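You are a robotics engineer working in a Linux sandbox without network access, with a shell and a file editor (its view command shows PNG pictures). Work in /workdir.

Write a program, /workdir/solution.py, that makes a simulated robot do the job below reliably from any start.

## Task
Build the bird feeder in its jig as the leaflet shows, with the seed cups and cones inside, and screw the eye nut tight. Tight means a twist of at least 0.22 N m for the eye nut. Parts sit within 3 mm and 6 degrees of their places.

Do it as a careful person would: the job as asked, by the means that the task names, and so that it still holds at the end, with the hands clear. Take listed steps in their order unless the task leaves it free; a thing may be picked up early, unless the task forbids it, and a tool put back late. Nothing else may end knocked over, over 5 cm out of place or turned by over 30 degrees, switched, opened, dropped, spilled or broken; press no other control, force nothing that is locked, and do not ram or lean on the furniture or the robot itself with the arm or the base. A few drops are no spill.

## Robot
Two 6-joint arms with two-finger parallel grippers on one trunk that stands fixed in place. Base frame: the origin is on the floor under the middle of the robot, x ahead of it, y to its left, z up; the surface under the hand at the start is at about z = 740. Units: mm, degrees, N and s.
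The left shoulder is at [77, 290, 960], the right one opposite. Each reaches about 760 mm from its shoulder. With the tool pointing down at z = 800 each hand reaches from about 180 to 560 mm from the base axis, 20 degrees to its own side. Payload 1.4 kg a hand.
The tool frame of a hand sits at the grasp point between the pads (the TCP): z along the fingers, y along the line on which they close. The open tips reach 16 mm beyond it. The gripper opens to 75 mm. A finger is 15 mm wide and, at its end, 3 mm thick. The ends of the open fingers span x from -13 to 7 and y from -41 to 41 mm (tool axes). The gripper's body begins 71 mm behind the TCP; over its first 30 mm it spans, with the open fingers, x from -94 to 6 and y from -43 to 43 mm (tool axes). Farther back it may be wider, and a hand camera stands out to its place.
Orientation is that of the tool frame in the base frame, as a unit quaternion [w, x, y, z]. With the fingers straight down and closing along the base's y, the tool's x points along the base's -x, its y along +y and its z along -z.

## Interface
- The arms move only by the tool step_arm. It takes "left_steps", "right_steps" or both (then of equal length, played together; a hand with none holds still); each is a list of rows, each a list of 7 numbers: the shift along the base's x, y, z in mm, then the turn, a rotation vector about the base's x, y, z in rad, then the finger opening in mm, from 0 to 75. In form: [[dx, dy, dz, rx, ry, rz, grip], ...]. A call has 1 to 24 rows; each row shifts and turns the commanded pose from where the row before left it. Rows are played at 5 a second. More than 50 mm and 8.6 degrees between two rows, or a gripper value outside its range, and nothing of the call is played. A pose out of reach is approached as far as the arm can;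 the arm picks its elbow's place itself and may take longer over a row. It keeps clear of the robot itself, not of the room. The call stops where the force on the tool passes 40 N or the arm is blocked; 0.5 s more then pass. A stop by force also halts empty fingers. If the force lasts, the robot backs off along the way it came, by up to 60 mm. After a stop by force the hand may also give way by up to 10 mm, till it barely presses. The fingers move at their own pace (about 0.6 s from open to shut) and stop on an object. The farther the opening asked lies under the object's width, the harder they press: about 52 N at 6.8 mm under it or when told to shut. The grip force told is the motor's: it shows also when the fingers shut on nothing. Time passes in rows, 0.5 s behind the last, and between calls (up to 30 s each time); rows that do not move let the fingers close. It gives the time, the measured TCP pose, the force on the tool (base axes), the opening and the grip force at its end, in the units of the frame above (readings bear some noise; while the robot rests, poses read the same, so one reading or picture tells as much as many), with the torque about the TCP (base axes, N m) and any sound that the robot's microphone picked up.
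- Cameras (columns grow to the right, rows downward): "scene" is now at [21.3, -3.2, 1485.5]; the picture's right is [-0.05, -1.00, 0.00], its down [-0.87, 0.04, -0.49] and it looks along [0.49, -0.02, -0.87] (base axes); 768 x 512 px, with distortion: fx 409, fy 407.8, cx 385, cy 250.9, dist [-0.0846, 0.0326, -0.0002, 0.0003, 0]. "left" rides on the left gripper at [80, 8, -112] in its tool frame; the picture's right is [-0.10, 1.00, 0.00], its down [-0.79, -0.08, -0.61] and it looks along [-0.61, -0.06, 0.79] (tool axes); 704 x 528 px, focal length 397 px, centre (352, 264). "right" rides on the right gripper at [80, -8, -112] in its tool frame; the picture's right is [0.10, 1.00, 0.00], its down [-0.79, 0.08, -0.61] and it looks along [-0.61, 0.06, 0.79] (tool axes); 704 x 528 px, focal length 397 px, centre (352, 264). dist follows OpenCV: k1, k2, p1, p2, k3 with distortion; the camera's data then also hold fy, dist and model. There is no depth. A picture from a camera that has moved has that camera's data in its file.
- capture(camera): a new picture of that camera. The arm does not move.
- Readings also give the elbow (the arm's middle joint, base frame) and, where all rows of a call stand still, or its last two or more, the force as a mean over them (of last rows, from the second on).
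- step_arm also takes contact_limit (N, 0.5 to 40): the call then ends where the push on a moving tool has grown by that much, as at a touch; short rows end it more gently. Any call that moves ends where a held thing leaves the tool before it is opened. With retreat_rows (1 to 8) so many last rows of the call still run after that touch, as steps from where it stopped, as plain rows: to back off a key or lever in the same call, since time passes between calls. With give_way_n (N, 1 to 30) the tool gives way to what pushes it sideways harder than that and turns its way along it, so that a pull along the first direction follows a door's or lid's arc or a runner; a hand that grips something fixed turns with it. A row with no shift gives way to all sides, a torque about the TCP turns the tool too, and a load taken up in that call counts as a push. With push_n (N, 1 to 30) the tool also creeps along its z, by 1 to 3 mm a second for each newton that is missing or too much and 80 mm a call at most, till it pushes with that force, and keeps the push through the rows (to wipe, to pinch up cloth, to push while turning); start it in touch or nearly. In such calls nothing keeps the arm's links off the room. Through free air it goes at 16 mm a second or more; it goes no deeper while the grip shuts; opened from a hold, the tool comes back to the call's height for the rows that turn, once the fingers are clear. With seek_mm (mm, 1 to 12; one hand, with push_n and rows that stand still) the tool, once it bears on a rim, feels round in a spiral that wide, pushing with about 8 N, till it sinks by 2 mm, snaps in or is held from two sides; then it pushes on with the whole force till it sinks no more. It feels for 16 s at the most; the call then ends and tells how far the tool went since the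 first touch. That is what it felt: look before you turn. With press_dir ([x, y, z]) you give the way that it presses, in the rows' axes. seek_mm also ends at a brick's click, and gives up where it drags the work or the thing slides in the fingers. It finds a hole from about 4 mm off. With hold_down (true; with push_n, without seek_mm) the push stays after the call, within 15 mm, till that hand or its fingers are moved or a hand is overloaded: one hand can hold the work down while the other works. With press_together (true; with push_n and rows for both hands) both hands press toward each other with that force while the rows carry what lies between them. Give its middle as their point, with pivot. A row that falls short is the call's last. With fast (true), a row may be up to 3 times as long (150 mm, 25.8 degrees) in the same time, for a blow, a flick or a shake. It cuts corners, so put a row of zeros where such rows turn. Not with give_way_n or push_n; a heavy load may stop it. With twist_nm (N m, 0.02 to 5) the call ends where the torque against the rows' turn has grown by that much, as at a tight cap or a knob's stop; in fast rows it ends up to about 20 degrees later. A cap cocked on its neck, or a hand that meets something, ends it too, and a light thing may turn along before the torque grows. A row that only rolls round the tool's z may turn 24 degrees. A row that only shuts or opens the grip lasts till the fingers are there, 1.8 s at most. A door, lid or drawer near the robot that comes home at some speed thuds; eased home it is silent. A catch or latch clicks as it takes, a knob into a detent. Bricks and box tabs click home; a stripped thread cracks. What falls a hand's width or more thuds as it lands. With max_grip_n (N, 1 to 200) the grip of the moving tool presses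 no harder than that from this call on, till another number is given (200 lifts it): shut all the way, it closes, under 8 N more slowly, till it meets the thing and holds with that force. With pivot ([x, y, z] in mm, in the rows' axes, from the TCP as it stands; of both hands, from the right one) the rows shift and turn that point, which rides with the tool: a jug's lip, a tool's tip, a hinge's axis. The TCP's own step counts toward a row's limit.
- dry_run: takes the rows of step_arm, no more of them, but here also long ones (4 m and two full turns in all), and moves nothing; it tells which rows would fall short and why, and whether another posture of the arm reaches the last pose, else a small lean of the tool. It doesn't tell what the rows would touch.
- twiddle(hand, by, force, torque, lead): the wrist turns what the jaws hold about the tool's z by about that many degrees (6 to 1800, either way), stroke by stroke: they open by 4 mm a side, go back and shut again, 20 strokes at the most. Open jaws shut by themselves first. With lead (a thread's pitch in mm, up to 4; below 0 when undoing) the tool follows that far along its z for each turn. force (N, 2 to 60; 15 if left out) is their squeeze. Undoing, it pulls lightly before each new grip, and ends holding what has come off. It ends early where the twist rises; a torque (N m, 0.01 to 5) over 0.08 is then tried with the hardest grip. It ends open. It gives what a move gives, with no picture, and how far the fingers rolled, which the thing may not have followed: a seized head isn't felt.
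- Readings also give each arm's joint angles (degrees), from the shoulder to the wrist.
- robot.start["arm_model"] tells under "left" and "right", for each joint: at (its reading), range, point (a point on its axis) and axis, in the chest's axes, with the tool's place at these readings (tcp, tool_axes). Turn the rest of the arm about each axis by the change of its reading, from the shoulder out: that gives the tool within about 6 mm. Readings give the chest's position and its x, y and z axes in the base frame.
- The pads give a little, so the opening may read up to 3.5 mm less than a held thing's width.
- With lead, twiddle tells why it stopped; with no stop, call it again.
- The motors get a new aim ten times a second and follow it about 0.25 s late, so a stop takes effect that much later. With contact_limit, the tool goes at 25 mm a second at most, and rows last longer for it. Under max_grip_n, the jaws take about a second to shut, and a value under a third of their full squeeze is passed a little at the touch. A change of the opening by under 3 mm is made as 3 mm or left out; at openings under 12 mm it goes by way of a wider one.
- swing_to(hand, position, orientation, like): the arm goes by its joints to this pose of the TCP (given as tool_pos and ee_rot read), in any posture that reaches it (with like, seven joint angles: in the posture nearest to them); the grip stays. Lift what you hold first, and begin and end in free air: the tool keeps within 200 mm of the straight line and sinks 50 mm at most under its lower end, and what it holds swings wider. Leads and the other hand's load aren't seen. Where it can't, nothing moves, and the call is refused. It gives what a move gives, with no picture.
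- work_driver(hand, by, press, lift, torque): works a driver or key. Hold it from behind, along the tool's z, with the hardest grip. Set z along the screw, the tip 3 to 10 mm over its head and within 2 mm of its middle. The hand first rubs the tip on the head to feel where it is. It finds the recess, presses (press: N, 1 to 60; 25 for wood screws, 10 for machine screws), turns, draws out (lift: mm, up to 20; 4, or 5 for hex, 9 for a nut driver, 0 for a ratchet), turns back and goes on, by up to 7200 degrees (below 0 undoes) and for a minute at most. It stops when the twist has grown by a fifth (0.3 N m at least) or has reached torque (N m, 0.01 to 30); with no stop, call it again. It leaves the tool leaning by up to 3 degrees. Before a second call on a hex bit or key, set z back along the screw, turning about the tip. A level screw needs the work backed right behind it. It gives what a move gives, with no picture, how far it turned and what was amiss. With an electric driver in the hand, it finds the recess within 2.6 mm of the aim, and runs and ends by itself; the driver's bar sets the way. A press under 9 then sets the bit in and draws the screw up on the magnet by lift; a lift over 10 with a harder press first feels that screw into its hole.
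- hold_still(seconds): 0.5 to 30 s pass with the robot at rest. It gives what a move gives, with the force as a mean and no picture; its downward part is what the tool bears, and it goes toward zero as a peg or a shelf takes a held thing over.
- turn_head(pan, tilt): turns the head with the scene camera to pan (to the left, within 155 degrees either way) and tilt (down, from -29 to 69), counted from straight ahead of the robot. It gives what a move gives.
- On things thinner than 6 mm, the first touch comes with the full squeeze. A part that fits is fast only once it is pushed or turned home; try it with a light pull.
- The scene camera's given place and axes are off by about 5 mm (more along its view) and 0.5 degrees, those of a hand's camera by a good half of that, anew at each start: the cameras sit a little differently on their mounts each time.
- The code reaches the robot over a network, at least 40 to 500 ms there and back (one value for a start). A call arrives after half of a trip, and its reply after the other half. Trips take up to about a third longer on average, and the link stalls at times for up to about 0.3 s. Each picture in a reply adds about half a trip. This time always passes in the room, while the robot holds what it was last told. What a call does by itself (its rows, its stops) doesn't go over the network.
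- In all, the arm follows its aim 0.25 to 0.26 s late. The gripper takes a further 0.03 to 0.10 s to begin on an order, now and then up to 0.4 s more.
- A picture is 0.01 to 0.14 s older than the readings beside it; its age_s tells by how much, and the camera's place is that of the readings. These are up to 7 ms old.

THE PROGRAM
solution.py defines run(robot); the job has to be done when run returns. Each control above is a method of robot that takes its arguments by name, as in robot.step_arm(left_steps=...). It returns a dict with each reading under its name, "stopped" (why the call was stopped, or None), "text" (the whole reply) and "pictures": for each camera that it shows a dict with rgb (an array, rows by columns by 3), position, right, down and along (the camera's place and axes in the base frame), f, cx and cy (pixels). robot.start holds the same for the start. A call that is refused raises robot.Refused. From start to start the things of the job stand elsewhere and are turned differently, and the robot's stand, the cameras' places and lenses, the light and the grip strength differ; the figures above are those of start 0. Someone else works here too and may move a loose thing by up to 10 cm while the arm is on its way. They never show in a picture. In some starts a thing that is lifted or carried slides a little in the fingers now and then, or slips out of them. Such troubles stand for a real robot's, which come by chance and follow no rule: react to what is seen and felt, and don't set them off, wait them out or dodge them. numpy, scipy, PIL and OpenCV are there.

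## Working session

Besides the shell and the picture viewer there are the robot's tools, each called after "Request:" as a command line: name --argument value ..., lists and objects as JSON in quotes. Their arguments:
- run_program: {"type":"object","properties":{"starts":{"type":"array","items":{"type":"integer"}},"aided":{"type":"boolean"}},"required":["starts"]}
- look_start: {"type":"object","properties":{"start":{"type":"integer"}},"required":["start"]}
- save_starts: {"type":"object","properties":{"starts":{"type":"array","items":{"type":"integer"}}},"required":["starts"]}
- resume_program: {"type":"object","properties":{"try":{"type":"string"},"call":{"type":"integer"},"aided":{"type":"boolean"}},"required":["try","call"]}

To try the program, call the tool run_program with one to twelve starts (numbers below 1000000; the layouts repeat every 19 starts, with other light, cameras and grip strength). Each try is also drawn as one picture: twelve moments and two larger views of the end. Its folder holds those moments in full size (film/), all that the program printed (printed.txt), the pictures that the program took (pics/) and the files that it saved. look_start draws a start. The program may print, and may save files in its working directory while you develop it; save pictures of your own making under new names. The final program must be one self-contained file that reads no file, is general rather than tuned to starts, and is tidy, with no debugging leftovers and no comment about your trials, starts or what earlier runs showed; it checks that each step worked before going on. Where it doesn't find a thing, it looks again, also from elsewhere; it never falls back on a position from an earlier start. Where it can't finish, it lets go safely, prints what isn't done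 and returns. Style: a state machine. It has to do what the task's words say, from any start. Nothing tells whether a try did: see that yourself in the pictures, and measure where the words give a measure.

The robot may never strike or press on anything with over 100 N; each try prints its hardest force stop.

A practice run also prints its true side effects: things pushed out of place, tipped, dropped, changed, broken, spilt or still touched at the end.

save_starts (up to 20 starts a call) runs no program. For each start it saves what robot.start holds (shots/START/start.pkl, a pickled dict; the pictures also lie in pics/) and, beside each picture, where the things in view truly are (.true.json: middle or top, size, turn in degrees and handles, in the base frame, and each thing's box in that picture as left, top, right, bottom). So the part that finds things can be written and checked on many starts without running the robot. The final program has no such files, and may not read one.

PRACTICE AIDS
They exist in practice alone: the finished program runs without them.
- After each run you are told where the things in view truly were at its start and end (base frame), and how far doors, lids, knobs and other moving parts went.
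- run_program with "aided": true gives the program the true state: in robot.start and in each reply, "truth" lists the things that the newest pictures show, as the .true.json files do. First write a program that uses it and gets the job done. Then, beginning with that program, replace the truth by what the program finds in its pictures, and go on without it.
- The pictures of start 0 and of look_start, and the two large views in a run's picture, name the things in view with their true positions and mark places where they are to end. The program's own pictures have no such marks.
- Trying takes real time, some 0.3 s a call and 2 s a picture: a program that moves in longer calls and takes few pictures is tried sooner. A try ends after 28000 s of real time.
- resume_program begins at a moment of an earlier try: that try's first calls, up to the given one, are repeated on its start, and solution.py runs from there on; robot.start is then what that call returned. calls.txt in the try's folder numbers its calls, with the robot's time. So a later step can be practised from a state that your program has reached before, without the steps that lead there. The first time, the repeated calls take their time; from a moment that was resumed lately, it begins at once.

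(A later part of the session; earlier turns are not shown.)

```bash
cd /workdir; cat src/h_plan.py
```

```text
# ---------------------------------------------------------------- planning

FREE, WIDE, CELL, OVER_STRAYS = 14.0, 26.0, 16.0, TABLE_HEIGHT + 72
HAND_HULL = Convex(gripper(0).corners).corners


class Room:
    """All that a hand must keep clear of: small things as points, large ones as solids."""

    def __init__(self, bodies, solids=(), extra=()):
        self.solids = [(solid.shape, inverse(solid.pose)) for solid in solids]
        self.points = np.vstack([apply(body.pose, body.shape.skin) for body in bodies] + list(extra))
        index = (self.points / CELL).round().astype(int)
        _, first, self.cell_of = np.unique(index @ (1, 1 << 10, 1 << 20), return_index=True, return_inverse=True)
        self.cells = index[first] * CELL
        self.tree = cKDTree(self.points, 40, balanced_tree=False, compact_nodes=False)
        self.besides = np.zeros((0, 3))

    def and_part(self, shape, pose):
        """The same room with one more part in it, which counts for the hand alone."""
        room = copy.copy(self)
        room.besides = apply(pose, shape.skin)
        return room

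    def ground(self, points):
        """The height of the mat if it lies under all the points, else that of the table."""
        low = points * (1, 1, 0) + (TABLE_HEIGHT + 1) * Z
        on_mat = any(solid is MAT and solid.distance(apply(back, low)).max() < 0 for solid, back in self.solids)
        return TABLE_HEIGHT + on_mat * (MAT_TOP - TABLE_TOP)

    def clear_of(self, shape, pose, most=FREE):
        """How far the shape at this pose is from everything, up to the most that matters."""
        back, reach = inverse(pose), most + 0.87 * CELL
        near = np.linalg.norm(self.cells - apply(pose, shape.centre), axis=1) < shape.radius + reach
        near[near] = shape.distance(apply(back, self.cells[near])) < reach
        points = np.vstack([self.points[near[self.cell_of]], self.besides]) if near.any() else self.besides
        own = apply(pose, shape.wire)
        return min([shape.distance(apply(back, points)).min(initial=most)]
                   + [solid.distance(apply(place, own)).min() for solid, place in self.solids])

    def around(self, arm, q, opening, load=None, most=FREE):
        """The room left round an arm in this posture; load is (shape, pose in the tool)."""
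        pose, centres = arm.pose_at(q), arm.balls_at(q)
        distances = np.min([self.tree.query(centres, distance_upper_bound=45 + most)[0]]
                           + [solid.distance(apply(place, centres)) for solid, place in self.solids], axis=0)
        nearest = min((distances - BALL_RADII)[2:].min(), self.clear_of(gripper(round(opening)), pose, most))
        return nearest if load is None else min(nearest, self.clear_of(load[0], pose @ load[1], most))

    def clearance(self, arm, pose, opening, load=None):
        """The room left round an arm with its tool at this pose, which must be within its reach."""
        q = arm.joints(pose)
        return self.around(arm, q, opening, load) if slack(q) >= -1.5 else -np.inf

    def way_out(self, arm, pose, directions, opening, load, need):
        """The end of the first straight way from the pose into free room, if need be with the tool leaning more and more."""
        start = self.clearance(arm, pose, opening, load)
        level = unit(np.cross(pose[:3, 3] - arm_base(arm.hand), Z))
        for lean, direction in itertools.product((0, 0.003), directions) if start >= need else ():
            for distance in (6, 13, 21, 30, 40, 52, 66, 82, 100, 120):
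                end = nudged(pose, np.r_[unit(direction), lean * level] * distance)
                clear = self.clearance(arm, end, opening, load)
                if clear < max(need, min(start - 1, 3)):
                    break
                if clear >= FREE and distance > 20:
                    return end
        return None


def arm_skin(arm, pose, opening):
    """Points that stand a little out from the arm with its tool at this pose; those of its links come first."""
    balls = arm.balls_at(arm.joints(pose))[:, None] + SPHERE * (BALL_RADII[:, None, None] + 15)
    hand = apply(pose, gripper(round(opening)).skin)
    return [balls.reshape(-1, 3), hand, (hand[::12, None] + 15 * SPHERE[:12]).reshape(-1, 3)]


def passable(room, arm, start, end, opening, load, margin):
    """Whether the arm keeps the margin on the straight line between two postures; near a tight end, less will do."""
    count = int((abs(end - start) @ (9, 9, 7, 5, 4, 2.5)) / (margin + 10)) + 2
    ends = [room.around(arm, q, opening, load, margin + 2) - 2 for q in (start, end)]
    need = np.minimum(np.minimum(ends[0] + 3 * np.arange(count), ends[1] + 3 * np.arange(count)[::-1]), margin)
    postures, order = np.linspace(start, end, count), np.argsort((np.arange(count) * 0.618 + 0.5) % 1)
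    return all(room.around(arm, postures[k], opening, load, margin) >= need[k] for k in order)


def route(room, arm, goal, opening, load=None):
    """Postures that lead the arm from where it is to the goal posture without touching anything, or None."""
    def raised(q, height):
        pose = arm.pose_at(q)
        home = unit((arm_base(arm.hand) - pose[:3, 3]) * (1, 1, 0))
        return [arm.joints(moved(pose, height * (Z + share * home))) for share in (0, 0.8)] + [q - (0, height / 8, 0, 0, 0, 0)]

    nodes, verdicts = [arm.q, goal], {}
    for margin, heights, strays in ((WIDE, (), 0), (WIDE, (40, 90, 160), 6), (10, (), 0), (10, (25, 220), 30), (6, (60,), 40)):
        fresh = [q for end in nodes[:2] for height in heights for q in raised(end, height)]
        fresh += [arm.q + RNG.random(6) * (goal - arm.q) + RNG.normal((0, -18, -10, 0, 0, 0), (10, 12, 15, 15, 12, 25))
                  for _ in range(strays)]
        nodes += [q for q in fresh if slack(q) > 0 and room.around(arm, q, opening, load, WIDE) >= max(margin, FREE)]
        verdicts = {pair: good for pair, good in verdicts.items() if good}
        table = np.array(nodes)
        lengths = np.linalg.norm((table[:, None] - table) * (1, 1, 1, 0.6, 0.6, 0.5), axis=2) + 6
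        for _ in range(30 if margin == WIDE else 120):
            before, path = dijkstra(lengths, indices=1, return_predecessors=True)[1], [0]
            if before[0] < 0:
                break
            while path[-1] != 1:
                path.append(before[path[-1]])
            for a, b in itertools.pairwise(path):
                if (a, b) not in verdicts:
                    verdicts[a, b] = passable(room, arm, nodes[a], nodes[b], opening, load, margin)
                if not verdicts[a, b]:
                    lengths[a, b] = lengths[b, a] = np.inf
                    break
            else:
                return [nodes[k] for k in path[1:]]
    return None


def viewpoints(arm, target, distances=(230, 280), rises=(15, 30, 45, 60, 80)):
    """Tool poses within reach from which the hand's camera sees the target above the fingers."""
    aim = frame(arm.mount[:3, 3], rotation(np.radians(-19) * Y))
    poses = np.array([shift(*target) @ turn(Z, azimuth) for azimuth in range(0, 360, 20)])[:, None] @ np.array(
        [turn(Y, 90 + rise) @ turn(Z, roll) @ shift(z=-distance) @ inverse(aim)
         for rise in rises for roll in range(-135, 181, 45) for distance in distances])
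    return poses[slack(arm.joints(poses)) > 4]


def stretch(room):
    """The cost of a posture that has so many degrees left to the nearest joint limit."""
    return np.where(room >= -1, 2 * np.exp(-room.clip(-2) / 8) + 3 * np.exp(-room.clip(-2) / 2), np.inf)


def cramp(room):
    """The cost of a hold that leaves the hand so many mm of room."""
    return 6 * np.exp(-np.maximum(room, -1) / 2.5)


# ---------------------------------------------------------------- ways to hold a part

@dataclass(eq=False)
class Hold:
    """A way to hold a part at one place, with the ends of the straight ways to it for the empty and the loaded hand."""
    arm: Arm
    grasp: np.ndarray
    width: float
    part: np.ndarray
    opening: float
    empty_out: np.ndarray = None
    loaded_out: np.ndarray = None
    corner: np.ndarray = None
    stop: float = 0.0
    cost: float = 0.0

    @property
    def pose(self):
        return self.part @ self.grasp

    def outside(self, pose, loaded):
        """The end of the way out when the tool truly holds at this pose."""
        return nudged(pose, twist_between(self.pose, self.loaded_out if loaded else self.empty_out))

    def nearness(self, shape, body):
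        """How near the hand, or the part of this shape in it, comes to the body on the ways to this hold."""
        points, hand = apply(body.pose, body.shape.skin), (gripper(round(self.opening)), np.eye(4))
        load = (shape, inverse(self.grasp))
        return min(solid.distance(apply(inverse(nudged(a, twist_between(a, b) * share) @ place), points)).min()
                   for a, b, solids in ((self.pose, self.empty_out, [hand]), (self.pose, self.corner, [hand, load]),
                                        (self.corner, self.loaded_out, [hand, load]))
                   for share in np.linspace(0, 1, 5) for solid, place in solids)


class Spot:
    """A place where a part is taken or put, in one of some poses. It leaves against the way, and is free after the travel.

    The holds are worked out only as they are asked for. A grasp that is the only one may graze what is near.
    """

    def __init__(self, room, kind, grasps, poses, way=-Z, travel=0.0, gaps=(9, 6, 4), stops=(0,), costs=0.0):
        self.room, self.kind, self.grasps, self.way, self.travel, self.gaps = room, kind, grasps, np.array(way), travel, gaps
        self.poses = np.array([moved(pose, -self.way * stop) @ twin for stop in stops for pose in poses for twin in kind.twins])
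        self.stops = np.repeat(stops, len(poses) * len(kind.twins))
        self.costs = (np.repeat(np.tile(np.ones(len(poses)) * costs, len(stops)), len(kind.twins))
                      + (self.stops > 0) + 0.2 * self.stops + 10 * (self.stops / max(travel, 9)).clip(0, 1) ** 4)
        self.need = 0.5 if len(grasps[0]) > 1 else -0.7
        self.bounds, self.holds = {}, {}

    def bound(self, arm):
        """For each grasp and pose that is still in doubt, the least that its hold can cost."""
        if arm not in self.bounds:
            tools = self.poses[None] @ self.grasps[0][:, None]
            lean = np.degrees(np.arccos(-tools[..., 2, 2].clip(-1, 1)))
            ground = self.room.ground(apply(self.poses[0], self.kind.shape.corners))
            above = (tools[..., 2, :3] @ HAND_HULL.T).min(-1) + tools[..., 2, 3] - ground
            inside = arm.joints(tools)
            tools[..., :3, 3] += np.outer(np.minimum(self.stops - self.travel, 0) - 6, self.way)
            outside = arm.joints(tools)
            cost = (stretch(np.minimum(slack(inside), slack(outside))) + 3 * np.exp((35 - outside[..., 2].clip(0)) / 15)
                    + (lean / 45) ** 2 + cramp(above) / 2 + self.costs + arm.handicap)
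            self.bounds[arm] = np.where((above > self.need) & (lean < 110), cost, np.inf)
        return self.bounds[arm]

    def lowest(self, arm):
        """For each grasp, the least that it can cost here."""
        costs = self.bound(arm).min(1)
        for (owner, index), hold in self.holds.items():
            if owner is arm:
                costs[index] = min(costs[index], hold.cost)
        return costs

    def least(self, arm, index):
        """The least cost for this grasp, and its hold if that is settled."""
        bound, hold = self.bound(arm)[index].min(), self.holds.get((arm, index))
        return (hold.cost, hold) if hold and hold.cost <= bound + 0.5 + 0.2 * hold.cost else (bound, None)

    def check(self, arm, index):
        """Works out the cheapest hold of this grasp that is still in doubt."""
        bounds = self.bound(arm)[index]
        choice = bounds.argmin()
        hold = self.try_hold(arm, self.grasps[0][index], self.grasps[1][index], choice)
        if hold:
            hold.cost += bounds[choice]
            self.holds[arm, index] = min(hold, self.holds.get((arm, index), hold), key=lambda each: each.cost)
        bounds[choice] = np.inf

    def ranked(self, arm, limit=20.0):
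        """The arm's holds here with their whole costs, the cheapest first."""
        own = self.grasps[2]
        queue = sorted((cost, index) for index, cost in enumerate(own + self.lowest(arm)) if cost < limit)
        while queue:
            _, index = heapq.heappop(queue)
            cost, hold = self.least(arm, index)
            if hold:
                yield own[index] + cost, hold
            elif cost < limit:
                self.check(arm, index)
                heapq.heappush(queue, (own[index] + cost, index))

    def cheapest(self, arm):
        return list(itertools.islice(self.ranked(arm), 40))

    def try_hold(self, arm, grasp, width, choice):
        part, room = self.poses[choice], self.room
        pose, travel = part @ grasp, max(self.travel - self.stops[choice], 0) + 4
        if room.clearance(arm, pose, width + 2 * self.gaps[-1]) < self.need:
            return None
        least = min(room.clearance(arm, moved(pose, -self.way * step), width)
                    for step in np.linspace(0, travel, int(travel / 12) + 2))
        if least < self.need:
            return None
        back, home = -pose[:3, 2], unit((arm_base(arm.hand) - pose[:3, 3]) * (1, 1, 0))
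        corner = moved(pose, -self.way * travel)
        loaded = room.way_out(arm, corner, (Z - self.way, Z, Z + home, Z + back, back, *(Z + 2 * s * X for s in SIGNS)),
                              width, (self.kind.shape, inverse(grasp)), self.need - 0.3)
        if loaded is None:
            return None
        beside = room.and_part(self.kind.shape, part)
        for rank, spare in enumerate(self.gaps):
            opening = min(width + 2 * spare, 75)
            empty = beside.way_out(arm, pose, (back, back + Z, Z, -self.way), opening, None, self.need)
            if empty is not None:
                tight = min(least, room.clearance(arm, pose, opening))
                cost = 0.7 * rank + cramp(tight)
                return Hold(arm, grasp, width, part, opening, empty, loaded, corner, self.stops[choice], cost)
        return None


class InHand(Spot):
    """The spot of a part that is held already: it has that one hold."""

    def __init__(self, part, arms):
        grasp, width = inverse(part.in_hand), part.width + 1
        super().__init__(None, part.kind, [grasp[None], np.array([width]), np.zeros(1)], [part.pose])
        self.bounds = {arm: np.full((1, 1), np.inf) for arm in arms}
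        self.holds = {(part.holder, 0): Hold(part.holder, grasp, width, part.pose, width)}


@dataclass
class Leg:
    """A part's next stretch of way: its cost with all that follows, the hold at its start and the hold at its end.

    The last hold is the one with which the part will reach its goal; a taker is the other hand's hold in a hand-over.
    """
    cost: float
    first: Hold
    second: Hold
    last: Hold
    taker: Hold = None


def best_transfer(arms, source, target, limit=30.0):
    """The cheapest leg that takes a part from one spot to another in one hand, or None."""
    own = source.grasps[2]
    queue = sorted((cost, k, index) for k, arm in enumerate(arms)
                   for index, cost in enumerate(own + source.lowest(arm) + target.lowest(arm)) if cost < limit)
    best, patience = None, 0.2
    while queue and queue[0][0] + patience < limit:
        _, k, index = heapq.heappop(queue)
        (first, taken), (second, put) = source.least(arms[k], index), target.least(arms[k], index)
        cost = own[index] + first + second
        if cost < limit and taken and put:
            best, limit = Leg(cost, taken, put, put), cost
        elif cost < limit:
            if not queue or cost <= queue[0][0] + 0.2:
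                (source if put else target).check(arms[k], index)
                patience += 0.03 * bool(best)
            heapq.heappush(queue, (cost, k, index))
    return best


def best_relay(arms, source, room, places, target=None):
    """The cheapest leg to one of the places (cost, pose) on the mat, from where the part can go on to the target."""
    kind, options = source.kind, []
    for spot, arm in itertools.product(filter(None, (source, target)), arms):
        spot.cheapest(arm)
    for cost, pose in places:
        inward = Spot(room, kind, source.grasps, [pose], stops=(0, 3, 7, 14, 24, 36) if isinstance(source, InHand) else (0,), costs=cost)
        outward = Spot(room, kind, target.grasps if target else kind.grasps, [pose])
        legs = [(source, inward), (outward, target or outward)]
        options.append((sum(min((a.grasps[2] + a.lowest(arm) + b.lowest(arm)).min() for arm in arms) for a, b in legs), legs))
    for bound, legs in sorted(options, key=lambda option: option[0])[:14]:
        first = bound < 50 and best_transfer(arms, *legs[0])
        onward = first and target and best_transfer(arms, *legs[1])
        if onward:
            return Leg(first.cost + onward.cost, first.first, first.second, onward.last)
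        if first and not target:
            return first
    return None


MEETINGS = np.array([frame(place, axes) for place in itertools.product((270, 330, 390), (-150, -50, 50, 150), (900, 970, 1040))
                     for axes in Rotation.random(500, random_state=2).as_matrix()])


def hands_apart(a, b):
    """Whether two open hands keep clear of each other in these holds on one part, and as either backs out."""
    between, skin = inverse(a.grasp) @ b.grasp, gripper(round(b.opening)).skin
    return all(gripper(round(a.opening)).distance(apply(shift(z=first) @ between @ shift(z=-second), skin[::stride])).min()
               > 7 + (first + second) / 5
               for first, second, stride in ((0, 0, 9), (0, 0, 1), (25, 0, 2), (55, 0, 2), (0, 25, 2), (0, 55, 2)))


def meet(room, kind, giver, taker):
    """Finds a place in the air where both arms can hold the part so, and completes the holds; returns its cost."""
    pair = (giver, taker)
    costs = sum(stretch(slack(hold.arm.joints(MEETINGS @ hold.grasp)) - 8) for hold in pair) + (MEETINGS[:, 2, 3] - 900) / 300
    for k in np.argsort(costs)[:30] if costs.min() < np.inf else ():
        for hold in pair:
            hold.part = MEETINGS[k]
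            hold.loaded_out, hold.empty_out = hold.pose, hold.pose @ shift(z=-60)
        links = [Room([], (), arm_skin(hold.arm, hold.pose, hold.opening)[:1]) for hold in pair[::-1]]
        if all(min(room.clearance(hold.arm, pose, hold.opening, (kind.shape, inverse(hold.grasp))),
                   other.clearance(hold.arm, pose, hold.opening)) >= FREE
               for hold, other in zip(pair, links) for pose in (hold.pose, hold.empty_out)):
            return costs[k]
    return np.inf


def best_handover(arms, source, room, target):
    """The cheapest leg on which one hand passes the part in the air to the other, which can bring it to the target."""
    kind, best = source.kind, None
    for giving, taking in (arms, arms[::-1]):
        firsts = source.cheapest(giving)
        lasts = target.cheapest(taking) if firsts else []
        pairs = sorted(((a + b, first, last, twin) for a, first in firsts for b, last in lasts for twin in kind.twins[::len(kind.twins) // 8 or 1]),
                       key=lambda pair: pair[0])
        tries = 0
        for cost, first, last, twin in pairs:
            if best and cost > best.cost - 1 or tries > 12:
                break
            giver = Hold(giving, first.grasp, first.width, None, first.width + 14)
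            taker = Hold(taking, twin @ last.grasp, last.width, None, last.width + 18)
            if hands_apart(giver, taker):
                cost, tries = cost + meet(room, kind, giver, taker), tries + 1
                if cost < (best.cost if best else np.inf):
                    best = Leg(cost, first, giver, last, taker)
    return best
```

```bash
cd /workdir; cat src/e_drive.py; cat src/g_world.py
```

```text
# ---------------------------------------------------------------- driving the arms

DEAD_BAND = np.array([0.14, 0.27, 0.32, 0.58, 0.52, 0.52])
STIFFNESS = np.array([6, 7.5, 7, 0.25, 0.2, 0.17])
QUIVER = DEAD_BAND * np.array([[1, 1, -1, 1, 1, 1], [-1, 1, -1, 1, -1, -1], [-1, -1, 1, -1, -1, -1], [1, -1, 1, -1, 1, 1]])


class Trouble(Exception):
    """A move could not be made, or did not end as it should."""


def nominal_mount(hand):
    """The hand's camera in the tool frame."""
    place = np.array([80.0, -8.0 * SIDE[hand], -112.0])
    along = unit(np.array([0, 0, -9.0]) - place)
    right = unit(np.cross(along, Z))
    return frame(place, np.array([right, np.cross(along, right), along]).T)


def sag(q):
    """Degrees by which the links give under their own weight, unseen by the motors."""
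    upper, fore, wrist = np.moveaxis(np.radians(np.cumsum(q[..., 1:4], -1) - (0, FOREARM_BEND, 0)), -1, 0)
    roll = np.radians(q[..., 4] - 90)
    outer = (0.95 + 0.5 * np.cos(roll)) * np.sin(wrist)
    inner = outer + 4.3 * np.sin(fore)
    torques = [0 * roll, inner + 6.5 * np.sin(upper), inner, outer, 0.5 * np.cos(wrist) * np.sin(roll), 0 * roll]
    return np.stack(torques, -1) * (0, 0.05, 0.07, 0.25, 0.67, 0)


class Arm:
    """One arm: its readings, and a Kalman filter for how far it truly stands from them.

    The filter holds the joints' offsets, their drift with posture and their play, and twists of the base and of the tool.
    """

    DRIFT = np.array([0.06, 0.06, 0.08, 0.13, 0.13, 0.13])
    PLAY = np.array([0.08, 0.06, 0.06, 0.07, 0.07, 0.06])
    BACKLASH = np.array([0.11, 0.06, 0.03, 0.03, 0.06, 0.04])
    WORK = shift(450, 0, 780)

    def __init__(self, hand, reply):
        self.hand, self.mount = hand, nominal_mount(hand)
        self.state = np.zeros(30)
        self.state[22] = np.radians(-0.8)
        self.cov = np.diag(np.r_[1, 1, 1.2, 2.2, 2.5, 2.2, self.DRIFT, self.PLAY, 9, 9, 4, np.radians([0.35, 0.6, 0.35]),
                                 1, 1, 1, np.radians([0.3] * 3)] ** 2)
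        self.q = self.aim = joints_for(hand, read_pose(reply, hand))
        self.told_mount = inverse(read_pose(reply, hand)) @ picture_pose(reply["pictures"][hand])
        self.grip, self.heading, self.aim_doubt, self.handicap = 75.0, np.zeros(6), 4.0, 0.0
        self.read(reply)

    def read(self, reply):
        self.width = reply[self.hand + "_grip_width"]
        self.force, self.moment = np.array(reply[self.hand + "_wrist_force"]), np.array(reply[self.hand + "_moment"])
        self.stands_at(read_pose(reply, self.hand))

    def stands_at(self, reading):
        q = joints_for(self.hand, reading)
        travel = np.linalg.norm(q - self.q)
        self.forget(slice(6, 12), np.exp(-travel / 60), self.DRIFT)
        self.heading = (self.heading + (q - self.q) / 0.2).clip(-1, 1)
        self.aim_doubt = min(self.aim_doubt + (travel / 20) ** 2, 4)
        self.q = q

    def forget(self, group, kept, size):
        self.state[group] *= kept
        self.cov[group] *= kept
        self.cov[:, group] *= kept
        self.cov[group, group] += np.diag((1 - kept ** 2) * size ** 2)

    @property
    def offsets(self):
        return self.state[:18].reshape(3, 6).sum(0) - self.BACKLASH * self.heading

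    @property
    def base(self):
        return nudged(self.WORK, self.state[18:24]) @ inverse(self.WORK)

    def pose_at(self, q):
        return self.base @ tool_pose(self.hand, q + self.offsets + sag(q)) @ nudged(np.eye(4), self.state[24:])

    def balls_at(self, q):
        return apply(self.base, ball_centres(self.hand, q + self.offsets + sag(q)))

    @property
    def pose(self):
        return self.pose_at(self.q)

    def joints(self, poses):
        """The readings at which the tool truly has these poses."""
        q = joints_for(self.hand, inverse(self.base) @ poses @ inverse(nudged(np.eye(4), self.state[24:]))) - self.offsets
        return q - sag(q)

    def strain(self, point, force):
        """How far the joints' aims must lie beyond them for this force (N) to act at the point."""
        rows = lever(point - self.pose[:3, 3]) @ jacobian(self.hand, self.q)
        return force @ rows[:3] * 0.18 / np.pi / STIFFNESS

    def camera(self):
        """The camera's pose, its covariance, and how it depends on the filter's state."""
        tool, joints = self.pose, jacobian(self.hand, self.q + self.offsets)
        camera = tool @ self.mount
        rows = lever(camera[:3, 3] - tool[:3, 3]) @ np.hstack(
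            [joints, joints, joints, lever(tool[:3, 3] - self.WORK[:3, 3]), np.kron(np.eye(2), tool[:3, :3])])
        return camera, rows @ self.cov @ rows.T + spread(0.12, 0.03), rows

    def learn(self, pose, cov):
        """Takes in where a picture has shown the camera to be."""
        camera, before, rows = self.camera()
        gain = self.cov @ rows.T @ np.linalg.inv(before)
        self.state += gain @ twist_between(camera, pose)
        self.cov -= gain @ (before - cov) @ gain.T


class Drive:
    """Sends the arms along paths of joint angles, and makes up for what the joints' friction holds back."""

    def __init__(self, robot):
        self.robot = robot
        self.arms = [Arm(hand, robot.start) for hand in HANDS]

    def other(self, arm):
        return self.arms[1 - self.arms.index(arm)]

    def step(self, arm, twists, **options):
        rows = [[*map(float, twist), float(arm.grip)] for twist in twists]
        reply = self.robot.step_arm(**{arm.hand + "_steps": rows}, **options)
        for each in self.arms:
            each.read(reply)
        return reply

    def play(self, arm, aims, **options):
        """Gives the joints these aims, one a row."""
        aims = [within_limits(arm.hand, q) for q in aims]
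        commands = [tool_pose(arm.hand, q) for q in (arm.aim, *aims)]
        twists = []
        for twist in map(twist_between, commands, commands[1:]):
            count = int(max(np.linalg.norm(twist[:3]) / 49, np.degrees(np.linalg.norm(twist[3:])) / 8.5)) + 1
            twists += [twist / count] * count
        arm.forget(slice(12, 18), 0.0, arm.PLAY)
        for first in range(0, len(twists), 24):
            reply = self.step(arm, twists[first:first + 24], **options)
            if reply["stopped"] or "out of reach" in reply["text"]:
                arm.aim, arm.aim_doubt = arm.q, 4.0
                raise Trouble(reply["stopped"] or "a pose was out of reach")
        arm.aim = aims[-1]

    def follow(self, arm, path, **options):
        """Plays a path of postures through free air, leading each joint by its dead band."""
        postures = np.vstack([arm.q, *path, path[-1]])
        leads = [arm.aim - arm.q]
        for change in np.diff(postures, axis=0):
            leads.append(np.where(abs(change) > 0.02, np.sign(change) * DEAD_BAND, leads[-1].clip(-DEAD_BAND, DEAD_BAND)))
        self.play(arm, (postures + leads)[1:], **options)

    def sweep(self, arm, postures, pace=38.0):
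        """Goes through the postures, on straight lines of the joints, with a gentle start and end."""
        corners = np.vstack([arm.q, *postures])
        fine = np.vstack([np.linspace(a, b, 40)[1:] for a, b in zip(corners, corners[1:])])
        tools = [tool_pose(arm.hand, q) for q in np.vstack([arm.q, fine])]
        spent = np.cumsum([max(mm / pace, degrees / 6.5, 1e-6) for mm, degrees in map(gap, tools, tools[1:])])
        count = int(spent[-1]) + 4
        speed = np.minimum(np.minimum(np.arange(1, count + 1), np.arange(count, 0, -1)) / 3, 1)
        times = np.cumsum(speed) / speed.sum() * spent[-1]
        self.follow(arm, np.array([np.interp(times, np.r_[0, spent], np.r_[first, column])
                                   for first, column in zip(arm.q, fine.T)]).T)

    def line(self, arm, *goals, pace=5.0, **options):
        """Moves the tool through the goals on straight lines, by at most pace mm a row."""
        poses = []
        for start, goal in zip((arm.pose, *goals), goals):
            twist, (mm, degrees) = twist_between(start, goal), gap(start, goal)
            count = int(max(mm, 2 * degrees) / pace) + 1
            poses += [nudged(start, twist * (k + 1) / count) for k in range(count)]
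        self.follow(arm, arm.joints(np.array(poses)), **options)

    def glide(self, arm, goal, rows=2, strain=0.0, **options):
        """Moves the aims to the goal while they quiver less and less, so that friction holds no joint back."""
        end = arm.joints(goal) + strain
        sizes = np.r_[np.linspace(1.5, 1.2, rows + 2), 1.1, 1.0, 0.9, 0.8, 0.7, 0.5, 0, 0]
        shares = np.minimum(np.arange(1, len(sizes) + 1) / rows, 1)[:, None]
        self.play(arm, arm.aim + shares * (end - arm.aim) + sizes[:, None] * np.resize(QUIVER, (len(sizes), 6)), **options)

    def rub(self, arm, goals, strain):
        """Moves the quivering aims through the goals, one a row."""
        self.play(arm, arm.joints(np.array(goals)) + strain + 1.3 * np.resize(QUIVER, (len(goals), 6)))

    def settle(self, arm, goal, rows=2):
        """Glides to a goal in free air; where the joints then stand tells something of where their aims truly are."""
        self.glide(arm, goal, rows)
        if np.linalg.norm(arm.force) < 8:
            gain = arm.aim_doubt / (arm.aim_doubt + 1)
            arm.aim, arm.aim_doubt = arm.aim + gain * (arm.q - arm.aim), gain + 0.02

    def relax(self, arm):
        self.play(arm, [arm.q] * 2)

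    def set_grip(self, arm, opening, **options):
        arm.grip = float(np.clip(opening, 0, 75))
        self.step(arm, np.zeros((1, 6)), **options)


# ---------------------------------------------------------------- what is known of the table

def in_picture(camera, points, hiders):
    """Which of the points a hand's camera at this pose would show."""
    local = apply(inverse(camera), points)
    return in_sight(camera[:3, 3], points, hiders) & (abs(local[:, :2]) < local[:, 2:] * (0.85, 0.63)).all(1)


class World:
    """The jig, the parts and the robot's surroundings, kept up to date by looking."""

    def __init__(self, robot, drive):
        self.robot, self.drive = robot, drive
        self.stand = Body(ROBOT_STAND, np.eye(4), traced=False)
        self.kit, self.fixtures, self.solids, self.parts, self.margin = None, [], [self.stand], [], 3.0
        self.missing, self.lost, self.tints, self.views = list(LOOSE), [], {}, {}

    def set_kit(self, kit):
        self.kit = kit
        self.fixtures = [Body(BASE, kit), Body(JIG_AND_RACKS, kit)]
        self.solids = [Body(MAT, kit), self.stand, Body(TABLE, kit, traced=False), Body(LEAFLET, kit, traced=False)]
        self.parts = [Part(kind.shape, kit @ pose, spread(0.5, 0.3), kind=kind, travel=travel) for kind, pose, travel in RACKED]

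    def capture(self, camera):
        return View(self.robot.capture(camera=camera)["pictures"][camera])

    def refresh(self):
        """Brings up to date what goes with the arms."""
        self.stand.pose = shift(*np.mean([apply(arm.base, arm_base(arm.hand)) - arm_base(arm.hand) for arm in self.drive.arms], 0))
        for part in self.parts:
            if part.holder:
                part.pose = part.holder.pose @ part.in_hand

    def bodies(self):
        """All that shows in a picture or hides something in it."""
        self.refresh()
        grippers = [Body(gripper(round(arm.width), False), arm.pose, traced=False) for arm in self.drive.arms]
        return self.fixtures + self.solids[:2] + self.parts + grippers

    def room(self, arm=None, without=(), coming=()):
        """What the arm must keep clear of; with no arm named, all but the arms. Parts that lie about get a margin."""
        self.refresh()
        other = arm and self.drive.other(arm)
        parts = [part for part in self.parts if part not in without and part.holder in (None, other)]
        solids = [Body(ROUND_STAND, solid.pose) if solid is self.stand else solid for solid in self.solids]
        extra = [apply(part.pose, part.shape.skin + self.margin * RNG.permutation(np.resize(SPHERE, part.shape.skin.shape)))
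                 for part in parts if part in self.strays()]
        if other:
            extra += [points for pose in (other.pose, *coming) for points in arm_skin(other, pose, other.width)]
        return Room(self.fixtures + parts, solids, extra)

    def floor(self, without=(), besides=()):
        return Floor(self.kit, self.fixtures + [part for part in self.parts if not part.holder and part not in without] + list(besides))

    def find_kit(self, view):
        """Finds the jig and its racks in the scene camera's picture; returns whether it did."""
        height = TABLE_HEIGHT - TABLE_TOP
        self.set_kit(shift(450, 0, height))
        trace = Trace(view, self.fixtures + self.solids[:1] + self.parts, pitch=8)
        points = apply(inverse(self.kit), trace.points[::len(trace.points) // 300 + 1])
        bins = trace.bins()[::len(trace.points) // 300 + 1]
        places = np.array(list(itertools.product(range(280, 640, 7), range(-260, 260, 7), [height])), np.float32)
        guesses = []
        for yaw in range(-15, 16, 3):
            scores = np.concatenate([view.edge_scores(some[:, None] + apply(turn(Z, yaw), points), bins, 2)
                                     for some in np.array_split(places, 20)])
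            guesses.append((scores.max(), shift(*places[scores.argmax()]) @ turn(Z, yaw)))
        self.set_kit(max(guesses, key=lambda guess: guess[0])[1])
        view.cov = spread(8, 1.5)
        bodies = self.fixtures + self.solids[:1] + self.parts
        support, _ = self.locate(view, bodies).support()
        kit = view.told @ inverse(view.pose) @ self.kit
        sight = kit[:3, 3] - view.told[:3, 3]
        kit = shift(*view.told[:3, 3] + sight * (height - view.told[2, 3]) / sight[2]) @ turn(Z, np.degrees(np.arctan2(kit[1, 0], kit[0, 0])))
        view.pose = kit @ inverse(self.kit) @ view.pose
        self.set_kit(kit)
        return support > 0.2

    @staticmethod
    def locate(view, bodies, traced=None):
        """Moves the view till the picture fits the bodies."""
        priors, trace = {view: view.pose}, Trace(view, bodies, traced)
        view.pose = nudged(view.pose, -search([trace], bodies, view.pose[:3, 3], view.cov))
        adjust([Trace(view, bodies, traced)], [view], priors=priors)
        trace = Trace(view, bodies, traced)
        adjust([trace], [view], (1.4, 1, 0.8), priors=priors)
        return trace

    def scan(self, view, camera):
        """Makes a located picture ready to be searched; the mat tells the camera's colour cast."""
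        bodies = self.bodies()
        points = apply(self.kit, np.array(list(itertools.product(range(-180, 140, 20), range(-400, 400, 20), [MAT_TOP + 0.5]))))
        points = points[in_sight(view.pose[:3, 3], points, bodies) & view.inside(view.project(points))]
        if len(points) > 40 or camera not in self.tints:
            self.tints[camera] = np.median(view.sample(tone_features(view), view.project(points)), 0) * np.float32((1, 1, 0))
        scan = Scan(view, self.tints[camera])
        scan.explain([Body(body.shape, body.pose, traced=body.traced) for body in bodies + self.solids[3:] if body not in self.loose()])
        return scan

    def loose(self):
        return [part for part in self.parts if not part.seat and not part.holder]

    def strays(self):
        """The loose parts that are not in their racks."""
        return [part for part in self.loose() if not part.traced]

    def shows(self, arm, part):
        """Whether the hand's camera has enough of the part before it to tell where it is."""
        hiders = [body for body in self.bodies() if body is not part]
        return in_picture(arm.pose @ arm.mount, apply(part.pose, part.shape.skin[::3]), hiders).mean() > 0.3

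    def expect_resting(self, part):
        """Sets how far from its noted pose a part that lies somewhere is to be looked for."""
        if part.traced:
            part.cov = spread(1.2, 0.6)
        elif part.kind is NUT:
            part.cov = spread((3, 3, 2.5), (3, 3, 6))
            part.cov[3:, 3:] += np.outer(part.pose[:3, 2], part.pose[:3, 2]) * np.radians(10) ** 2
        elif self.floor([part]).lay_flat(part):
            part.cov = spread((3, 3, 0.6), (1, 1, 3 if part.kind.long else 8))
        else:
            part.cov = resting_doubt(part.kind, part.pose) + spread(1, 1.5)

    def lose(self, part):
        part.holder = None
        self.parts.remove(part)
        self.missing.append(part.kind)
        self.lost.append(part)

    def confirm(self, scans):
        """Drops the loose parts that the scans don't show where they were."""
        for part in self.loose():
            views = [Trace(scan.view, scan.bodies + self.loose(), [part], 2).measure(3).support() for scan in scans]
            if max([share for share, count in views if count > 25], default=1) < 0.45:
                self.lose(part)

    def take_stock(self, scans, places, effort=1, enough=1.5):
        """Looks for the missing parts near the places; returns the best guess that was too weak, if any."""
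        scans, found = [scan.copy(self.loose()) for scan in scans], {}
        while self.missing:
            floor = self.floor()
            found = {kind: found.get(kind) or best_guess(scans, floor, kind, places, effort, self.lost) for kind in self.missing}
            score, part = found.pop(max(found, key=lambda kind: found[kind][0]))
            if score < enough:
                return part if score > 0.4 * enough else None
            self.missing.remove(part.kind)
            self.parts.append(part)
            for scan in scans:
                scan.explain([Body(part.shape, part.pose)])
            found = {kind: (score, other) for kind, (score, other) in found.items()
                     if part.shape.distance(apply(inverse(part.pose) @ other.pose, other.shape.skin)).min() > 5}
        self.lost = []
        return None

    def calibrate_mount(self, arm):
        """Finds how the hand's camera sits, from its view of the fingers at several openings."""
        views = []
        for opening in (75, 40, AJAR):
            self.drive.set_grip(arm, opening)
            views.append((self.capture(arm.hand), arm.width))
        arm.mount = fit_mount(views, nominal_mount(arm.hand))

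    def look(self, arms, part=None, hoped=()):
        """Takes a picture with each of these hands' cameras, and corrects from them the arms and the part.

        The part is also tried in the poses that are hoped for. Returns whether the pictures bear it out.
        """
        self.views = views = {arm: self.capture(arm.hand) for arm in arms}
        for arm, view in views.items():
            arm.stands_at(view.told @ inverse(arm.told_mount))
        bodies, priors, ties, adrift = self.bodies(), {}, [], []
        landmarks = [body for body in bodies if body.traced and body is not part]
        for arm, view in views.items():
            view.pose, view.cov, _ = arm.camera()
            priors[view] = view.pose
            trace = Trace(view, bodies, landmarks)
            if len(trace.owner) > 60:
                view.pose = nudged(view.pose, -search([trace], landmarks, view.pose[:3, 3], 1.5 * view.cov + spread(0.8, 0.15), 600))
                adjust([Trace(view, bodies, landmarks)], [view], (2, 1.4, 1), priors=priors)
            else:
                adrift.append(view)
        focus = [part] if part else []
        if part:
            before, main = part.pose, views[part.holder or arms[0]]
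            if part.holder:
                part.expect_in_hand(main.pose @ inverse(part.holder.mount))
            elif main in adrift:
                carry = lever(part.pose[:3, 3] - main.pose[:3, 3])
                part.cov = part.cov + carry @ main.cov @ carry.T
            priors[part] = self.match(part, [view for view in views.values() if view is main or view not in adrift], bodies, hoped)
            doubt, relative = part.cov, inverse(main.pose) @ priors[part]
            if part.holder:
                ties.append((main, part, relative, doubt))
                part.cov = None
            for view in set(adrift) - {main}:
                view.pose = nudged(view.pose, -search([Trace(view, bodies, focus, 2)], focus, view.pose[:3, 3], 3 * view.cov))
        for widths in ((2, 1.4, 1), (1.2, 1, 0.8, 0.8)):
            traces = [Trace(view, bodies, traced, pitch) for view in views.values() for traced, pitch in ((landmarks, 4), (focus, 2))]
            covs = adjust(traces, [*views.values(), *focus], widths, ties, priors)
        for arm, view in views.items():
            arm.learn(view.pose, covs[view])
        if not part:
            return True
        self.support, part.cov = borne_out(traces, part), doubt
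        if self.support < (0.33 if part.kind is CONE else 0.4):
            part.pose = before
            return False
        part.cov = part.kind.blur * adjust(traces[1::2], focus, (0.8,))[part]
        expected = main.pose @ relative if part.holder else priors[part]
        part.pose = blend(expected, doubt, unspun(part.pose, expected) if part.kind.round else part.pose, part.cov)
        if part.holder:
            part.in_hand = part.holder.mount @ inverse(main.pose) @ part.pose
        return True

    @staticmethod
    def match(part, views, bodies, hoped):
        """Brings the part onto its edges, searching more widely if they are not where it should be.

        Returns the pose round which it was found, and leaves the part with the covariance that allowed for it.
        """
        expected, doubt, fits = part.pose, part.cov, []
        noise, enough = (0.05, 0.45) if part.kind is CONE else (0.02, 0.6)
        for start, widening in [(pose, 1) for pose in hoped] + [(expected, widening) for widening in (1, 3, 6)]:
            part.pose, part.cov = start, doubt * widening ** 2
            part.pose = nudged(start, search([Trace(view, bodies, [part], 2) for view in views], [part], start[:3, 3], part.cov))
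            traces = [Trace(view, bodies, [part], 2) for view in views]
            adjust(traces, [part], (2, 1.4, 1, 1), priors={part: start})
            fits.append((borne_out(traces, part) - noise * (widening + (start is expected)), part.pose, part.cov, start))
            if start is expected and max(fit[0] for fit in fits) > enough - noise:
                break
        _, part.pose, part.cov, start = max(fits, key=lambda fit: fit[0])
        return start

    def sort_ends(self, cup):
        """Turns a cup's noted pose round if the newest pictures show seeds at its bottom or none at its top.

        Returns whether one of them shows an end well enough to tell.
        """
        hiders, flip = [body for body in self.bodies() if body is not cup], shift(z=CUP_HEIGHT) @ turn(X, 180)
        for view, (end, top) in itertools.product(self.views.values(), ((cup.pose @ shift(z=CUP_HEIGHT + 1), True), (cup.pose @ turn(X, 180), False))):
            facing = unit(view.pose[:3, 3] - end[:3, 3]) @ end[:3, 2]
            if facing > 0.45 and in_picture(view.pose, apply(end, SPHERE * (10, 10, 0)), hiders).mean() > 0.9:
                if (speckle(view, end) > 1.6) != top:
                    cup.turn_round(flip)
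                return True
        return False


def borne_out(traces, part):
    shares, counts = np.array([trace.support([part]) for trace in traces]).T
    return shares @ counts / max(counts.sum(), 20)


def finger_edges(opening):
    """Points on those edges of the fingers that the hand's own camera sees."""
    z, back, front, inner, outer = np.array(FINGER).T
    lines = [(a, b, int(1.2 * (a[2] - b[2])) + 1) for x, y in ((front, outer), (back, inner))
             for a, b in itertools.pairwise(np.c_[x, y + opening / 2, z])]
    lines.append((*[np.array([front[0], opening / 2 + y, z[0]]) for y in (0.7, 2.0)], 9))
    place = np.vstack([np.linspace(a, b, count, endpoint=False) for a, b, count in lines])
    tangent = np.vstack([np.tile(unit(b - a), (count, 1)) for a, b, count in lines])
    return *[np.vstack([points, points * (1, -1, 1)]) for points in (place, tangent)], np.zeros(2 * len(place), int)


def fit_mount(views, mount):
    """The camera's pose in the tool frame that fits these pairs of view and opening."""
    tool, traces, fits = Body(None, np.eye(4), spread(2.8, 0.07)), [], []
    for view, opening in views:
        view.pose = mount
        traces.append(Trace(view, [tool], edges=finger_edges(opening)))
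    for start in [search(traces, [tool], np.zeros(3), 1.5 * tool.cov) for _ in range(4)]:
        tool.pose = nudged(np.eye(4), start)
        for widths in ((3, 2, 1.4, 1), (1.4, 1, 1, 0.8, 0.8)):
            adjust(traces, [tool], widths, priors={tool: np.eye(4)})
        fits.append((sum(trace.support()[0] for trace in traces), tool.pose))
    return inverse(max(fits, key=lambda fit: fit[0])[1]) @ mount
```

```bash
cd /workdir; cat src/c_arm.py; cat dev/p6.py; cat dev/ed.py; cat dev/t66.py; cat dev/sm.sh
```

```text
# ---------------------------------------------------------------- the arms' geometry

UPPER_ARM, FOREARM, FOREARM_BEND, WRIST_LINK = 264.0, 252.24, 13.76, 74.0
TCP_FROM_WRIST = np.array([44.0, 0.0, 166.3])
LOWEST = np.array([-140.0, -80.0, 23.0, -85.0, 8.0, -114.0])
HIGHEST = np.array([165.0, 110.0, 165.0, 85.0, 172.0, 114.0])
PARKED = np.array([[-32.0, 2, 99, 69, 90, -30], [-40, -5, 95, 69, 90, -30], [-15, -10, 105, 69, 90, -15]])
SIDE = {"left": -1, "right": 1}
AJAR, EMPTY = 14, 1.5


def arm_base(hand):
    return np.array([60.0, -300.0 * SIDE[hand], 960.1])


def joint_frames(hand, q):
    """The frame behind each joint, and last that of the tool."""
    side = SIDE[hand]
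    steps = (frame(arm_base(hand)) @ turn(Z, side * q[0]),
             shift(20) @ turn(Y, q[1]),
             shift(z=UPPER_ARM) @ turn(Y, q[2] - FOREARM_BEND),
             shift(z=FOREARM) @ turn(Y, q[3] + FOREARM_BEND),
             shift(z=WRIST_LINK) @ turn(X, side * (q[4] - 90)),
             turn(Z, side * q[5]),
             frame(TCP_FROM_WRIST))
    return np.array(list(itertools.accumulate(steps, np.matmul)))


def tool_pose(hand, q):
    return joint_frames(hand, q)[-1]


def jacobian(hand, q):
    """The tool's twist for one degree of each joint."""
    frames = joint_frames(hand, q)
    axes = frames[range(6), :3, (2, 1, 1, 1, 0, 2)] * np.array([SIDE[hand], 1, 1, 1, SIDE[hand], SIDE[hand]])[:, None]
    return np.vstack([np.cross(axes, frames[6, :3, 3] - frames[:6, :3, 3]).T, axes.T]) * np.pi / 180


def joints_for(hand, poses):
    """The joint angles that give these tool poses; beyond its reach the elbow's angle runs out of range."""
    side, axes = SIDE[hand], poses[..., :3, :3]
    wrist = poses[..., :3, 3] - axes @ TCP_FROM_WRIST - arm_base(hand)
    yaw = np.arctan2(wrist[..., 1], wrist[..., 0])
    cos, sin = np.cos(yaw)[..., None], np.sin(yaw)[..., None]
    ahead, across = cos * axes[..., 0, :] + sin * axes[..., 1, :], cos * axes[..., 1, :] - sin * axes[..., 0, :]
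    pitch = np.arctan2(ahead[..., 2], axes[..., 2, 2]) % (2 * np.pi)
    out = np.hypot(wrist[..., 0], wrist[..., 1]) - 20 - WRIST_LINK * np.sin(pitch)
    up = wrist[..., 2] - WRIST_LINK * np.cos(pitch)
    fold = (out ** 2 + up ** 2 - UPPER_ARM ** 2 - FOREARM ** 2) / (2 * UPPER_ARM * FOREARM)
    elbow = np.arccos(fold.clip(-1, 1))
    shoulder = np.arctan2(out, up) - np.arctan2(FOREARM * np.sin(elbow), UPPER_ARM + FOREARM * np.cos(elbow))
    q = np.degrees(np.stack([side * yaw, shoulder, elbow, pitch - shoulder - elbow,
                             -side * np.arcsin(across[..., 2].clip(-1, 1)),
                             side * np.arctan2(across[..., 0], across[..., 1])], -1))
    q[..., 2] -= 100 * np.maximum(fold - 1, 0)
    return q + (0, 0, FOREARM_BEND, -FOREARM_BEND, 90, 0)


def slack(q):
    """Degrees to the nearest joint limit; those of the wrist count for less as two of its axes come into line."""
    spare = np.minimum(q - LOWEST, HIGHEST - q)
    spare[..., 3::2] = np.minimum(spare[..., 3::2], spare[..., 3::2] * abs(np.sin(np.radians(q[..., 4:5]))))
    return spare.min(-1)


def within_limits(hand, q):
    """The posture within the joints' limits that brings the tool nearest to where this one would."""
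    low, high, weights = LOWEST - 1.8, HIGHEST + 1.8, np.repeat((1, 90), 3)
    nearest = q.clip(low, high)
    for _ in range(4 * (nearest != q).any()):
        rows = jacobian(hand, nearest) * weights[:, None] * ((low < nearest) & (nearest < high))
        error = twist_between(tool_pose(hand, nearest), tool_pose(hand, q)) * weights
        nearest = (nearest + np.linalg.solve(rows.T @ rows + 0.1 * np.eye(6), rows.T @ error)).clip(low, high)
    return nearest


def read_pose(reply, hand):
    return frame(reply[hand + "_tool_pos"], Rotation.from_quat(np.roll(reply[hand + "_ee_rot"], -1)).as_matrix())


def picture_pose(picture):
    axes = Rotation.from_matrix(np.array([picture[k] for k in ("right", "down", "along")]).T).as_matrix()
    return frame(picture["position"], axes)


FINGER = ((16.1, -2.7, 5.1, 0.1, 2.6), (14.1, -6.0, 5.6, 0, 3.0), (-2.1, -20.9, 5.7, 0.2, 5.8), (-11.9, -30.0, 5.8, 0.9, 7.6),
          (-26.0, -42.2, 5.8, 1.7, 13.4), (-34.5, -52.9, 5.9, 2.8, 19.5), (-44.2, -66.6, 5.9, 4.6, 28.6))


def finger(sign, opening):
    """The pieces of one finger, from its cross-sections: z, back, front, inner face, outer face."""
    return [Convex([(x, sign * (opening / 2 + y), z) for z, back, front, *faces in pair for x in (back, front) for y in faces])
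            for pair in zip(FINGER, FINGER[1:])]


PALM = [box((-97, 9), both(48), (-104, -68)), box((-94, 6), both(45), (-68, -56)), rod(32, (-200, -104), shift(-44), 10)]
HAND_CAMERA = [box((-20, 80), both(14), (-129, -114)),
               Convex(apply(shift(80, 0, -112) @ turn(Y, -38), box(both(14), both(23), (-24, 2)).corners))]


@lru_cache(None)
def gripper(opening, camera=True):
    ends = [box(xs, sign * (opening / 2 + np.array(ys)), zs) for sign in (-1, 1)
            for xs, ys, zs in (((-9.5, 6), (0, 3), (4, 16)), ((-91, 6), (4.6, 30), (-56, -44)))]
    return Shape(*finger(-1, opening), *finger(1, opening), *ends, *PALM, *HAND_CAMERA * camera, spacing=3)


BALLS = ([(1, (0, 0, z), 45) for z in (90, 150, 210)] + [(2, (0, 0, 0), 60)]
         + [(2, (-58 * (1 - k), 0, 14 + 238 * k), 44) for k in np.linspace(0, 1, 7)]
         + [(3, (0, 0, 50), 42), (3, (-55, 0, WRIST_LINK), 42), (4, (0, 0, 0), 40)])
BALL_LINKS, BALL_PLACES, BALL_RADII = (np.array(column) for column in zip(*BALLS))
ROBOT_STAND, ROUND_STAND = (
    Shape(box((-70, 166 + pad), both(425 + pad), (760, 860 + pad / 2)), rod(45 + pad, (860, 1560), shift(-40)),
          *[rod(50 + pad, (860, 1010), shift(*arm_base(hand)[:2])) for hand in HANDS]) for pad in (0, 14))


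def ball_centres(hand, q):
    """The middles of the balls that stand for the arm's links."""
    frames = joint_frames(hand, q)[BALL_LINKS]
    return np.einsum("nij,nj->ni", frames[:, :3, :3], BALL_PLACES) + frames[:, :3, 3]
# offline from a snapshot
__name__='x'; exec(open('/workdir/dev/p2.py').read())
def from_snap(d,n):
    L=pickle.load(open(d+'/log.pkl','rb')); r=Fake(1); b=Builder(r); restore(b.world,L['snaps'][n])
    for a in b.drive.arms: r.T[a.hand]=tool_pose(a.hand,a.aim); r.w[a.hand]=a.width; a.q=a.aim
    b.part=next((p for p in b.world.parts if p.holder),None); b.seat=(b.open_seats()+[None])[0]
    if b.part: r.min_width[b.part.holder.hand]=b.part.holder.width
    return b
def why(spot,arm,index,n=6):
    b=spot.bound(arm)[index]; grasp,width=spot.grasps[0][index],spot.grasps[1][index]; room=spot.room
    for c in np.argsort(b)[:n]:
        if b[c]==np.inf: break
        part=spot.poses[c]; pose=part@grasp; q=arm.joints(pose); travel=max(spot.travel-spot.stops[c],0)+4
        centres=arm.balls_at(q); d=np.min([room.tree.query(centres)[0]]+[s.distance(apply(p,centres)) for s,p in room.solids],axis=0)-BALL_RADII
        print('  bound %.1f stop %s z'%(b[c],spot.stops[c]),pose[:3,2],'q',q.round(),'clear %.1f'%room.clearance(arm,pose,width+2*spot.gaps[-1]),'balls %.1f'%d[2:].min(),d[2:].argmin()+2,'travel',[round(float(room.clearance(arm,moved(pose,-spot.way*s),width)),1) for s in np.linspace(0,travel,3)],bool(spot.try_hold(arm,grasp,width,c)))
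def sub(f,a,b):
    f='/workdir/'+f; s=open(f).read(); assert s.count(a)==1,(f,a,s.count(a)); open(f,'w').write(s.replace(a,b))
def cut(f,a,b,new):
    f='/workdir/'+f; s=open(f).read(); assert s.count(a)==1,(f,a,s.count(a)); i=s.index(a); j=s.index(b,i) if b else len(s); open(f,'w').write(s[:i]+new+s[j:])
# replays seat checks: dir[,n]... ; support of home against the logged pose
exec(open('/workdir/dev/all.py').read())
np.set_printoptions(precision=1,suppress=True,linewidth=200)
KINDS = {k.name: k for k in (PERCH, CUP, CONE, GABLE, RAIL, BEAM, SLAT, BOARD, BEAD, NUT)}
SEATS = [s for step in LEAFLET_STEPS for s in step]
import re
def ends(d):
    out=[]; lines=open(d+'/notes.txt').read().split('\n')
    for i,l in enumerate(lines):
        m=re.search(r'for (\d+) call',l)
        if m: seat=int(m.group(1))
        if l.strip().startswith('END'): out.append((seat,int(re.search(r'#(\d+)',lines[i-1]).group(1))))
    return out
def scene(L,n):
    i=next(i for i,k in enumerate(L['looks']) if k['views'][0][0]==n); k=L['looks'][i]; views=[]
    for m,cam,pose in k['views']:
        v=View(load(L['pic'][m])); v.pose=pose; views.append(v)
    parts=[Part(KINDS[name].shape,p,spread(1.5,3),True,KINDS[name]) for name,p,f in k['parts']]; part=parts[[f for _,_,f in k['parts']].index(True)]
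    bodies=[Body(BASE,k['kit']),Body(JIG_AND_RACKS,k['kit'])]+parts+[Body(gripper(round(x[2]),False),x[1],traced=False) for x in k['arms'].values()]
    return k,views,part,bodies
if __name__=='__main__':
  for d in sys.argv[1:]:
    d='runs/'+d; L=run_log(d)
    for s,n in ends(d):
        if s not in (15,16): continue
        k,views,part,bodies=scene(L,n); seat=SEATS[s]; logged=part.pose
        home=min((k['kit']@seat.pose@t for t in part.kind.twins),key=lambda p:gap(p,logged)[1]); way=k['kit'][:3,:3]@seat.way; out=[]
        sg=np.sign((home[:3,1]@(k['kit']@seat.pose)[:3,1]))
        for name,p in (('logged',logged),('home',home),('up3',moved(home,-3*way)),('up6',moved(home,-6*way)),('r+',moved(home,-3*way)@turn(X,10)),('r-',moved(home,-3*way)@turn(X,-10))):
            part.pose=p; part.cov=spread(.6,.6); tr=[Trace(v,bodies,[part],2) for v in views]; adjust(tr,[part],(1.4,1,1),priors={part:p})
            out.append('%s %.2f(%d)'%(name,borne_out(tr,part),sum(t.support([part])[1] for t in tr)))
        print(d[-3:],s,n,'%.1f %.1f'%gap(logged,home),' '.join(out))
#!/bin/bash
# short view of a run's log
grep -E "==|--|Trouble|END|pressed|DEV|heard|stopped|REACH|Error|tight\.|built|Not done|^wall" $(ls $1/notes.txt $1/printed.txt 2>/dev/null | head -1) | sed -E 's/ +/ /g; s/ g \[[^]]*\]//; s/ F \[.*//; s/stopped in row.*hand\)://' | cut -c1-${2:-150} | uniq
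```

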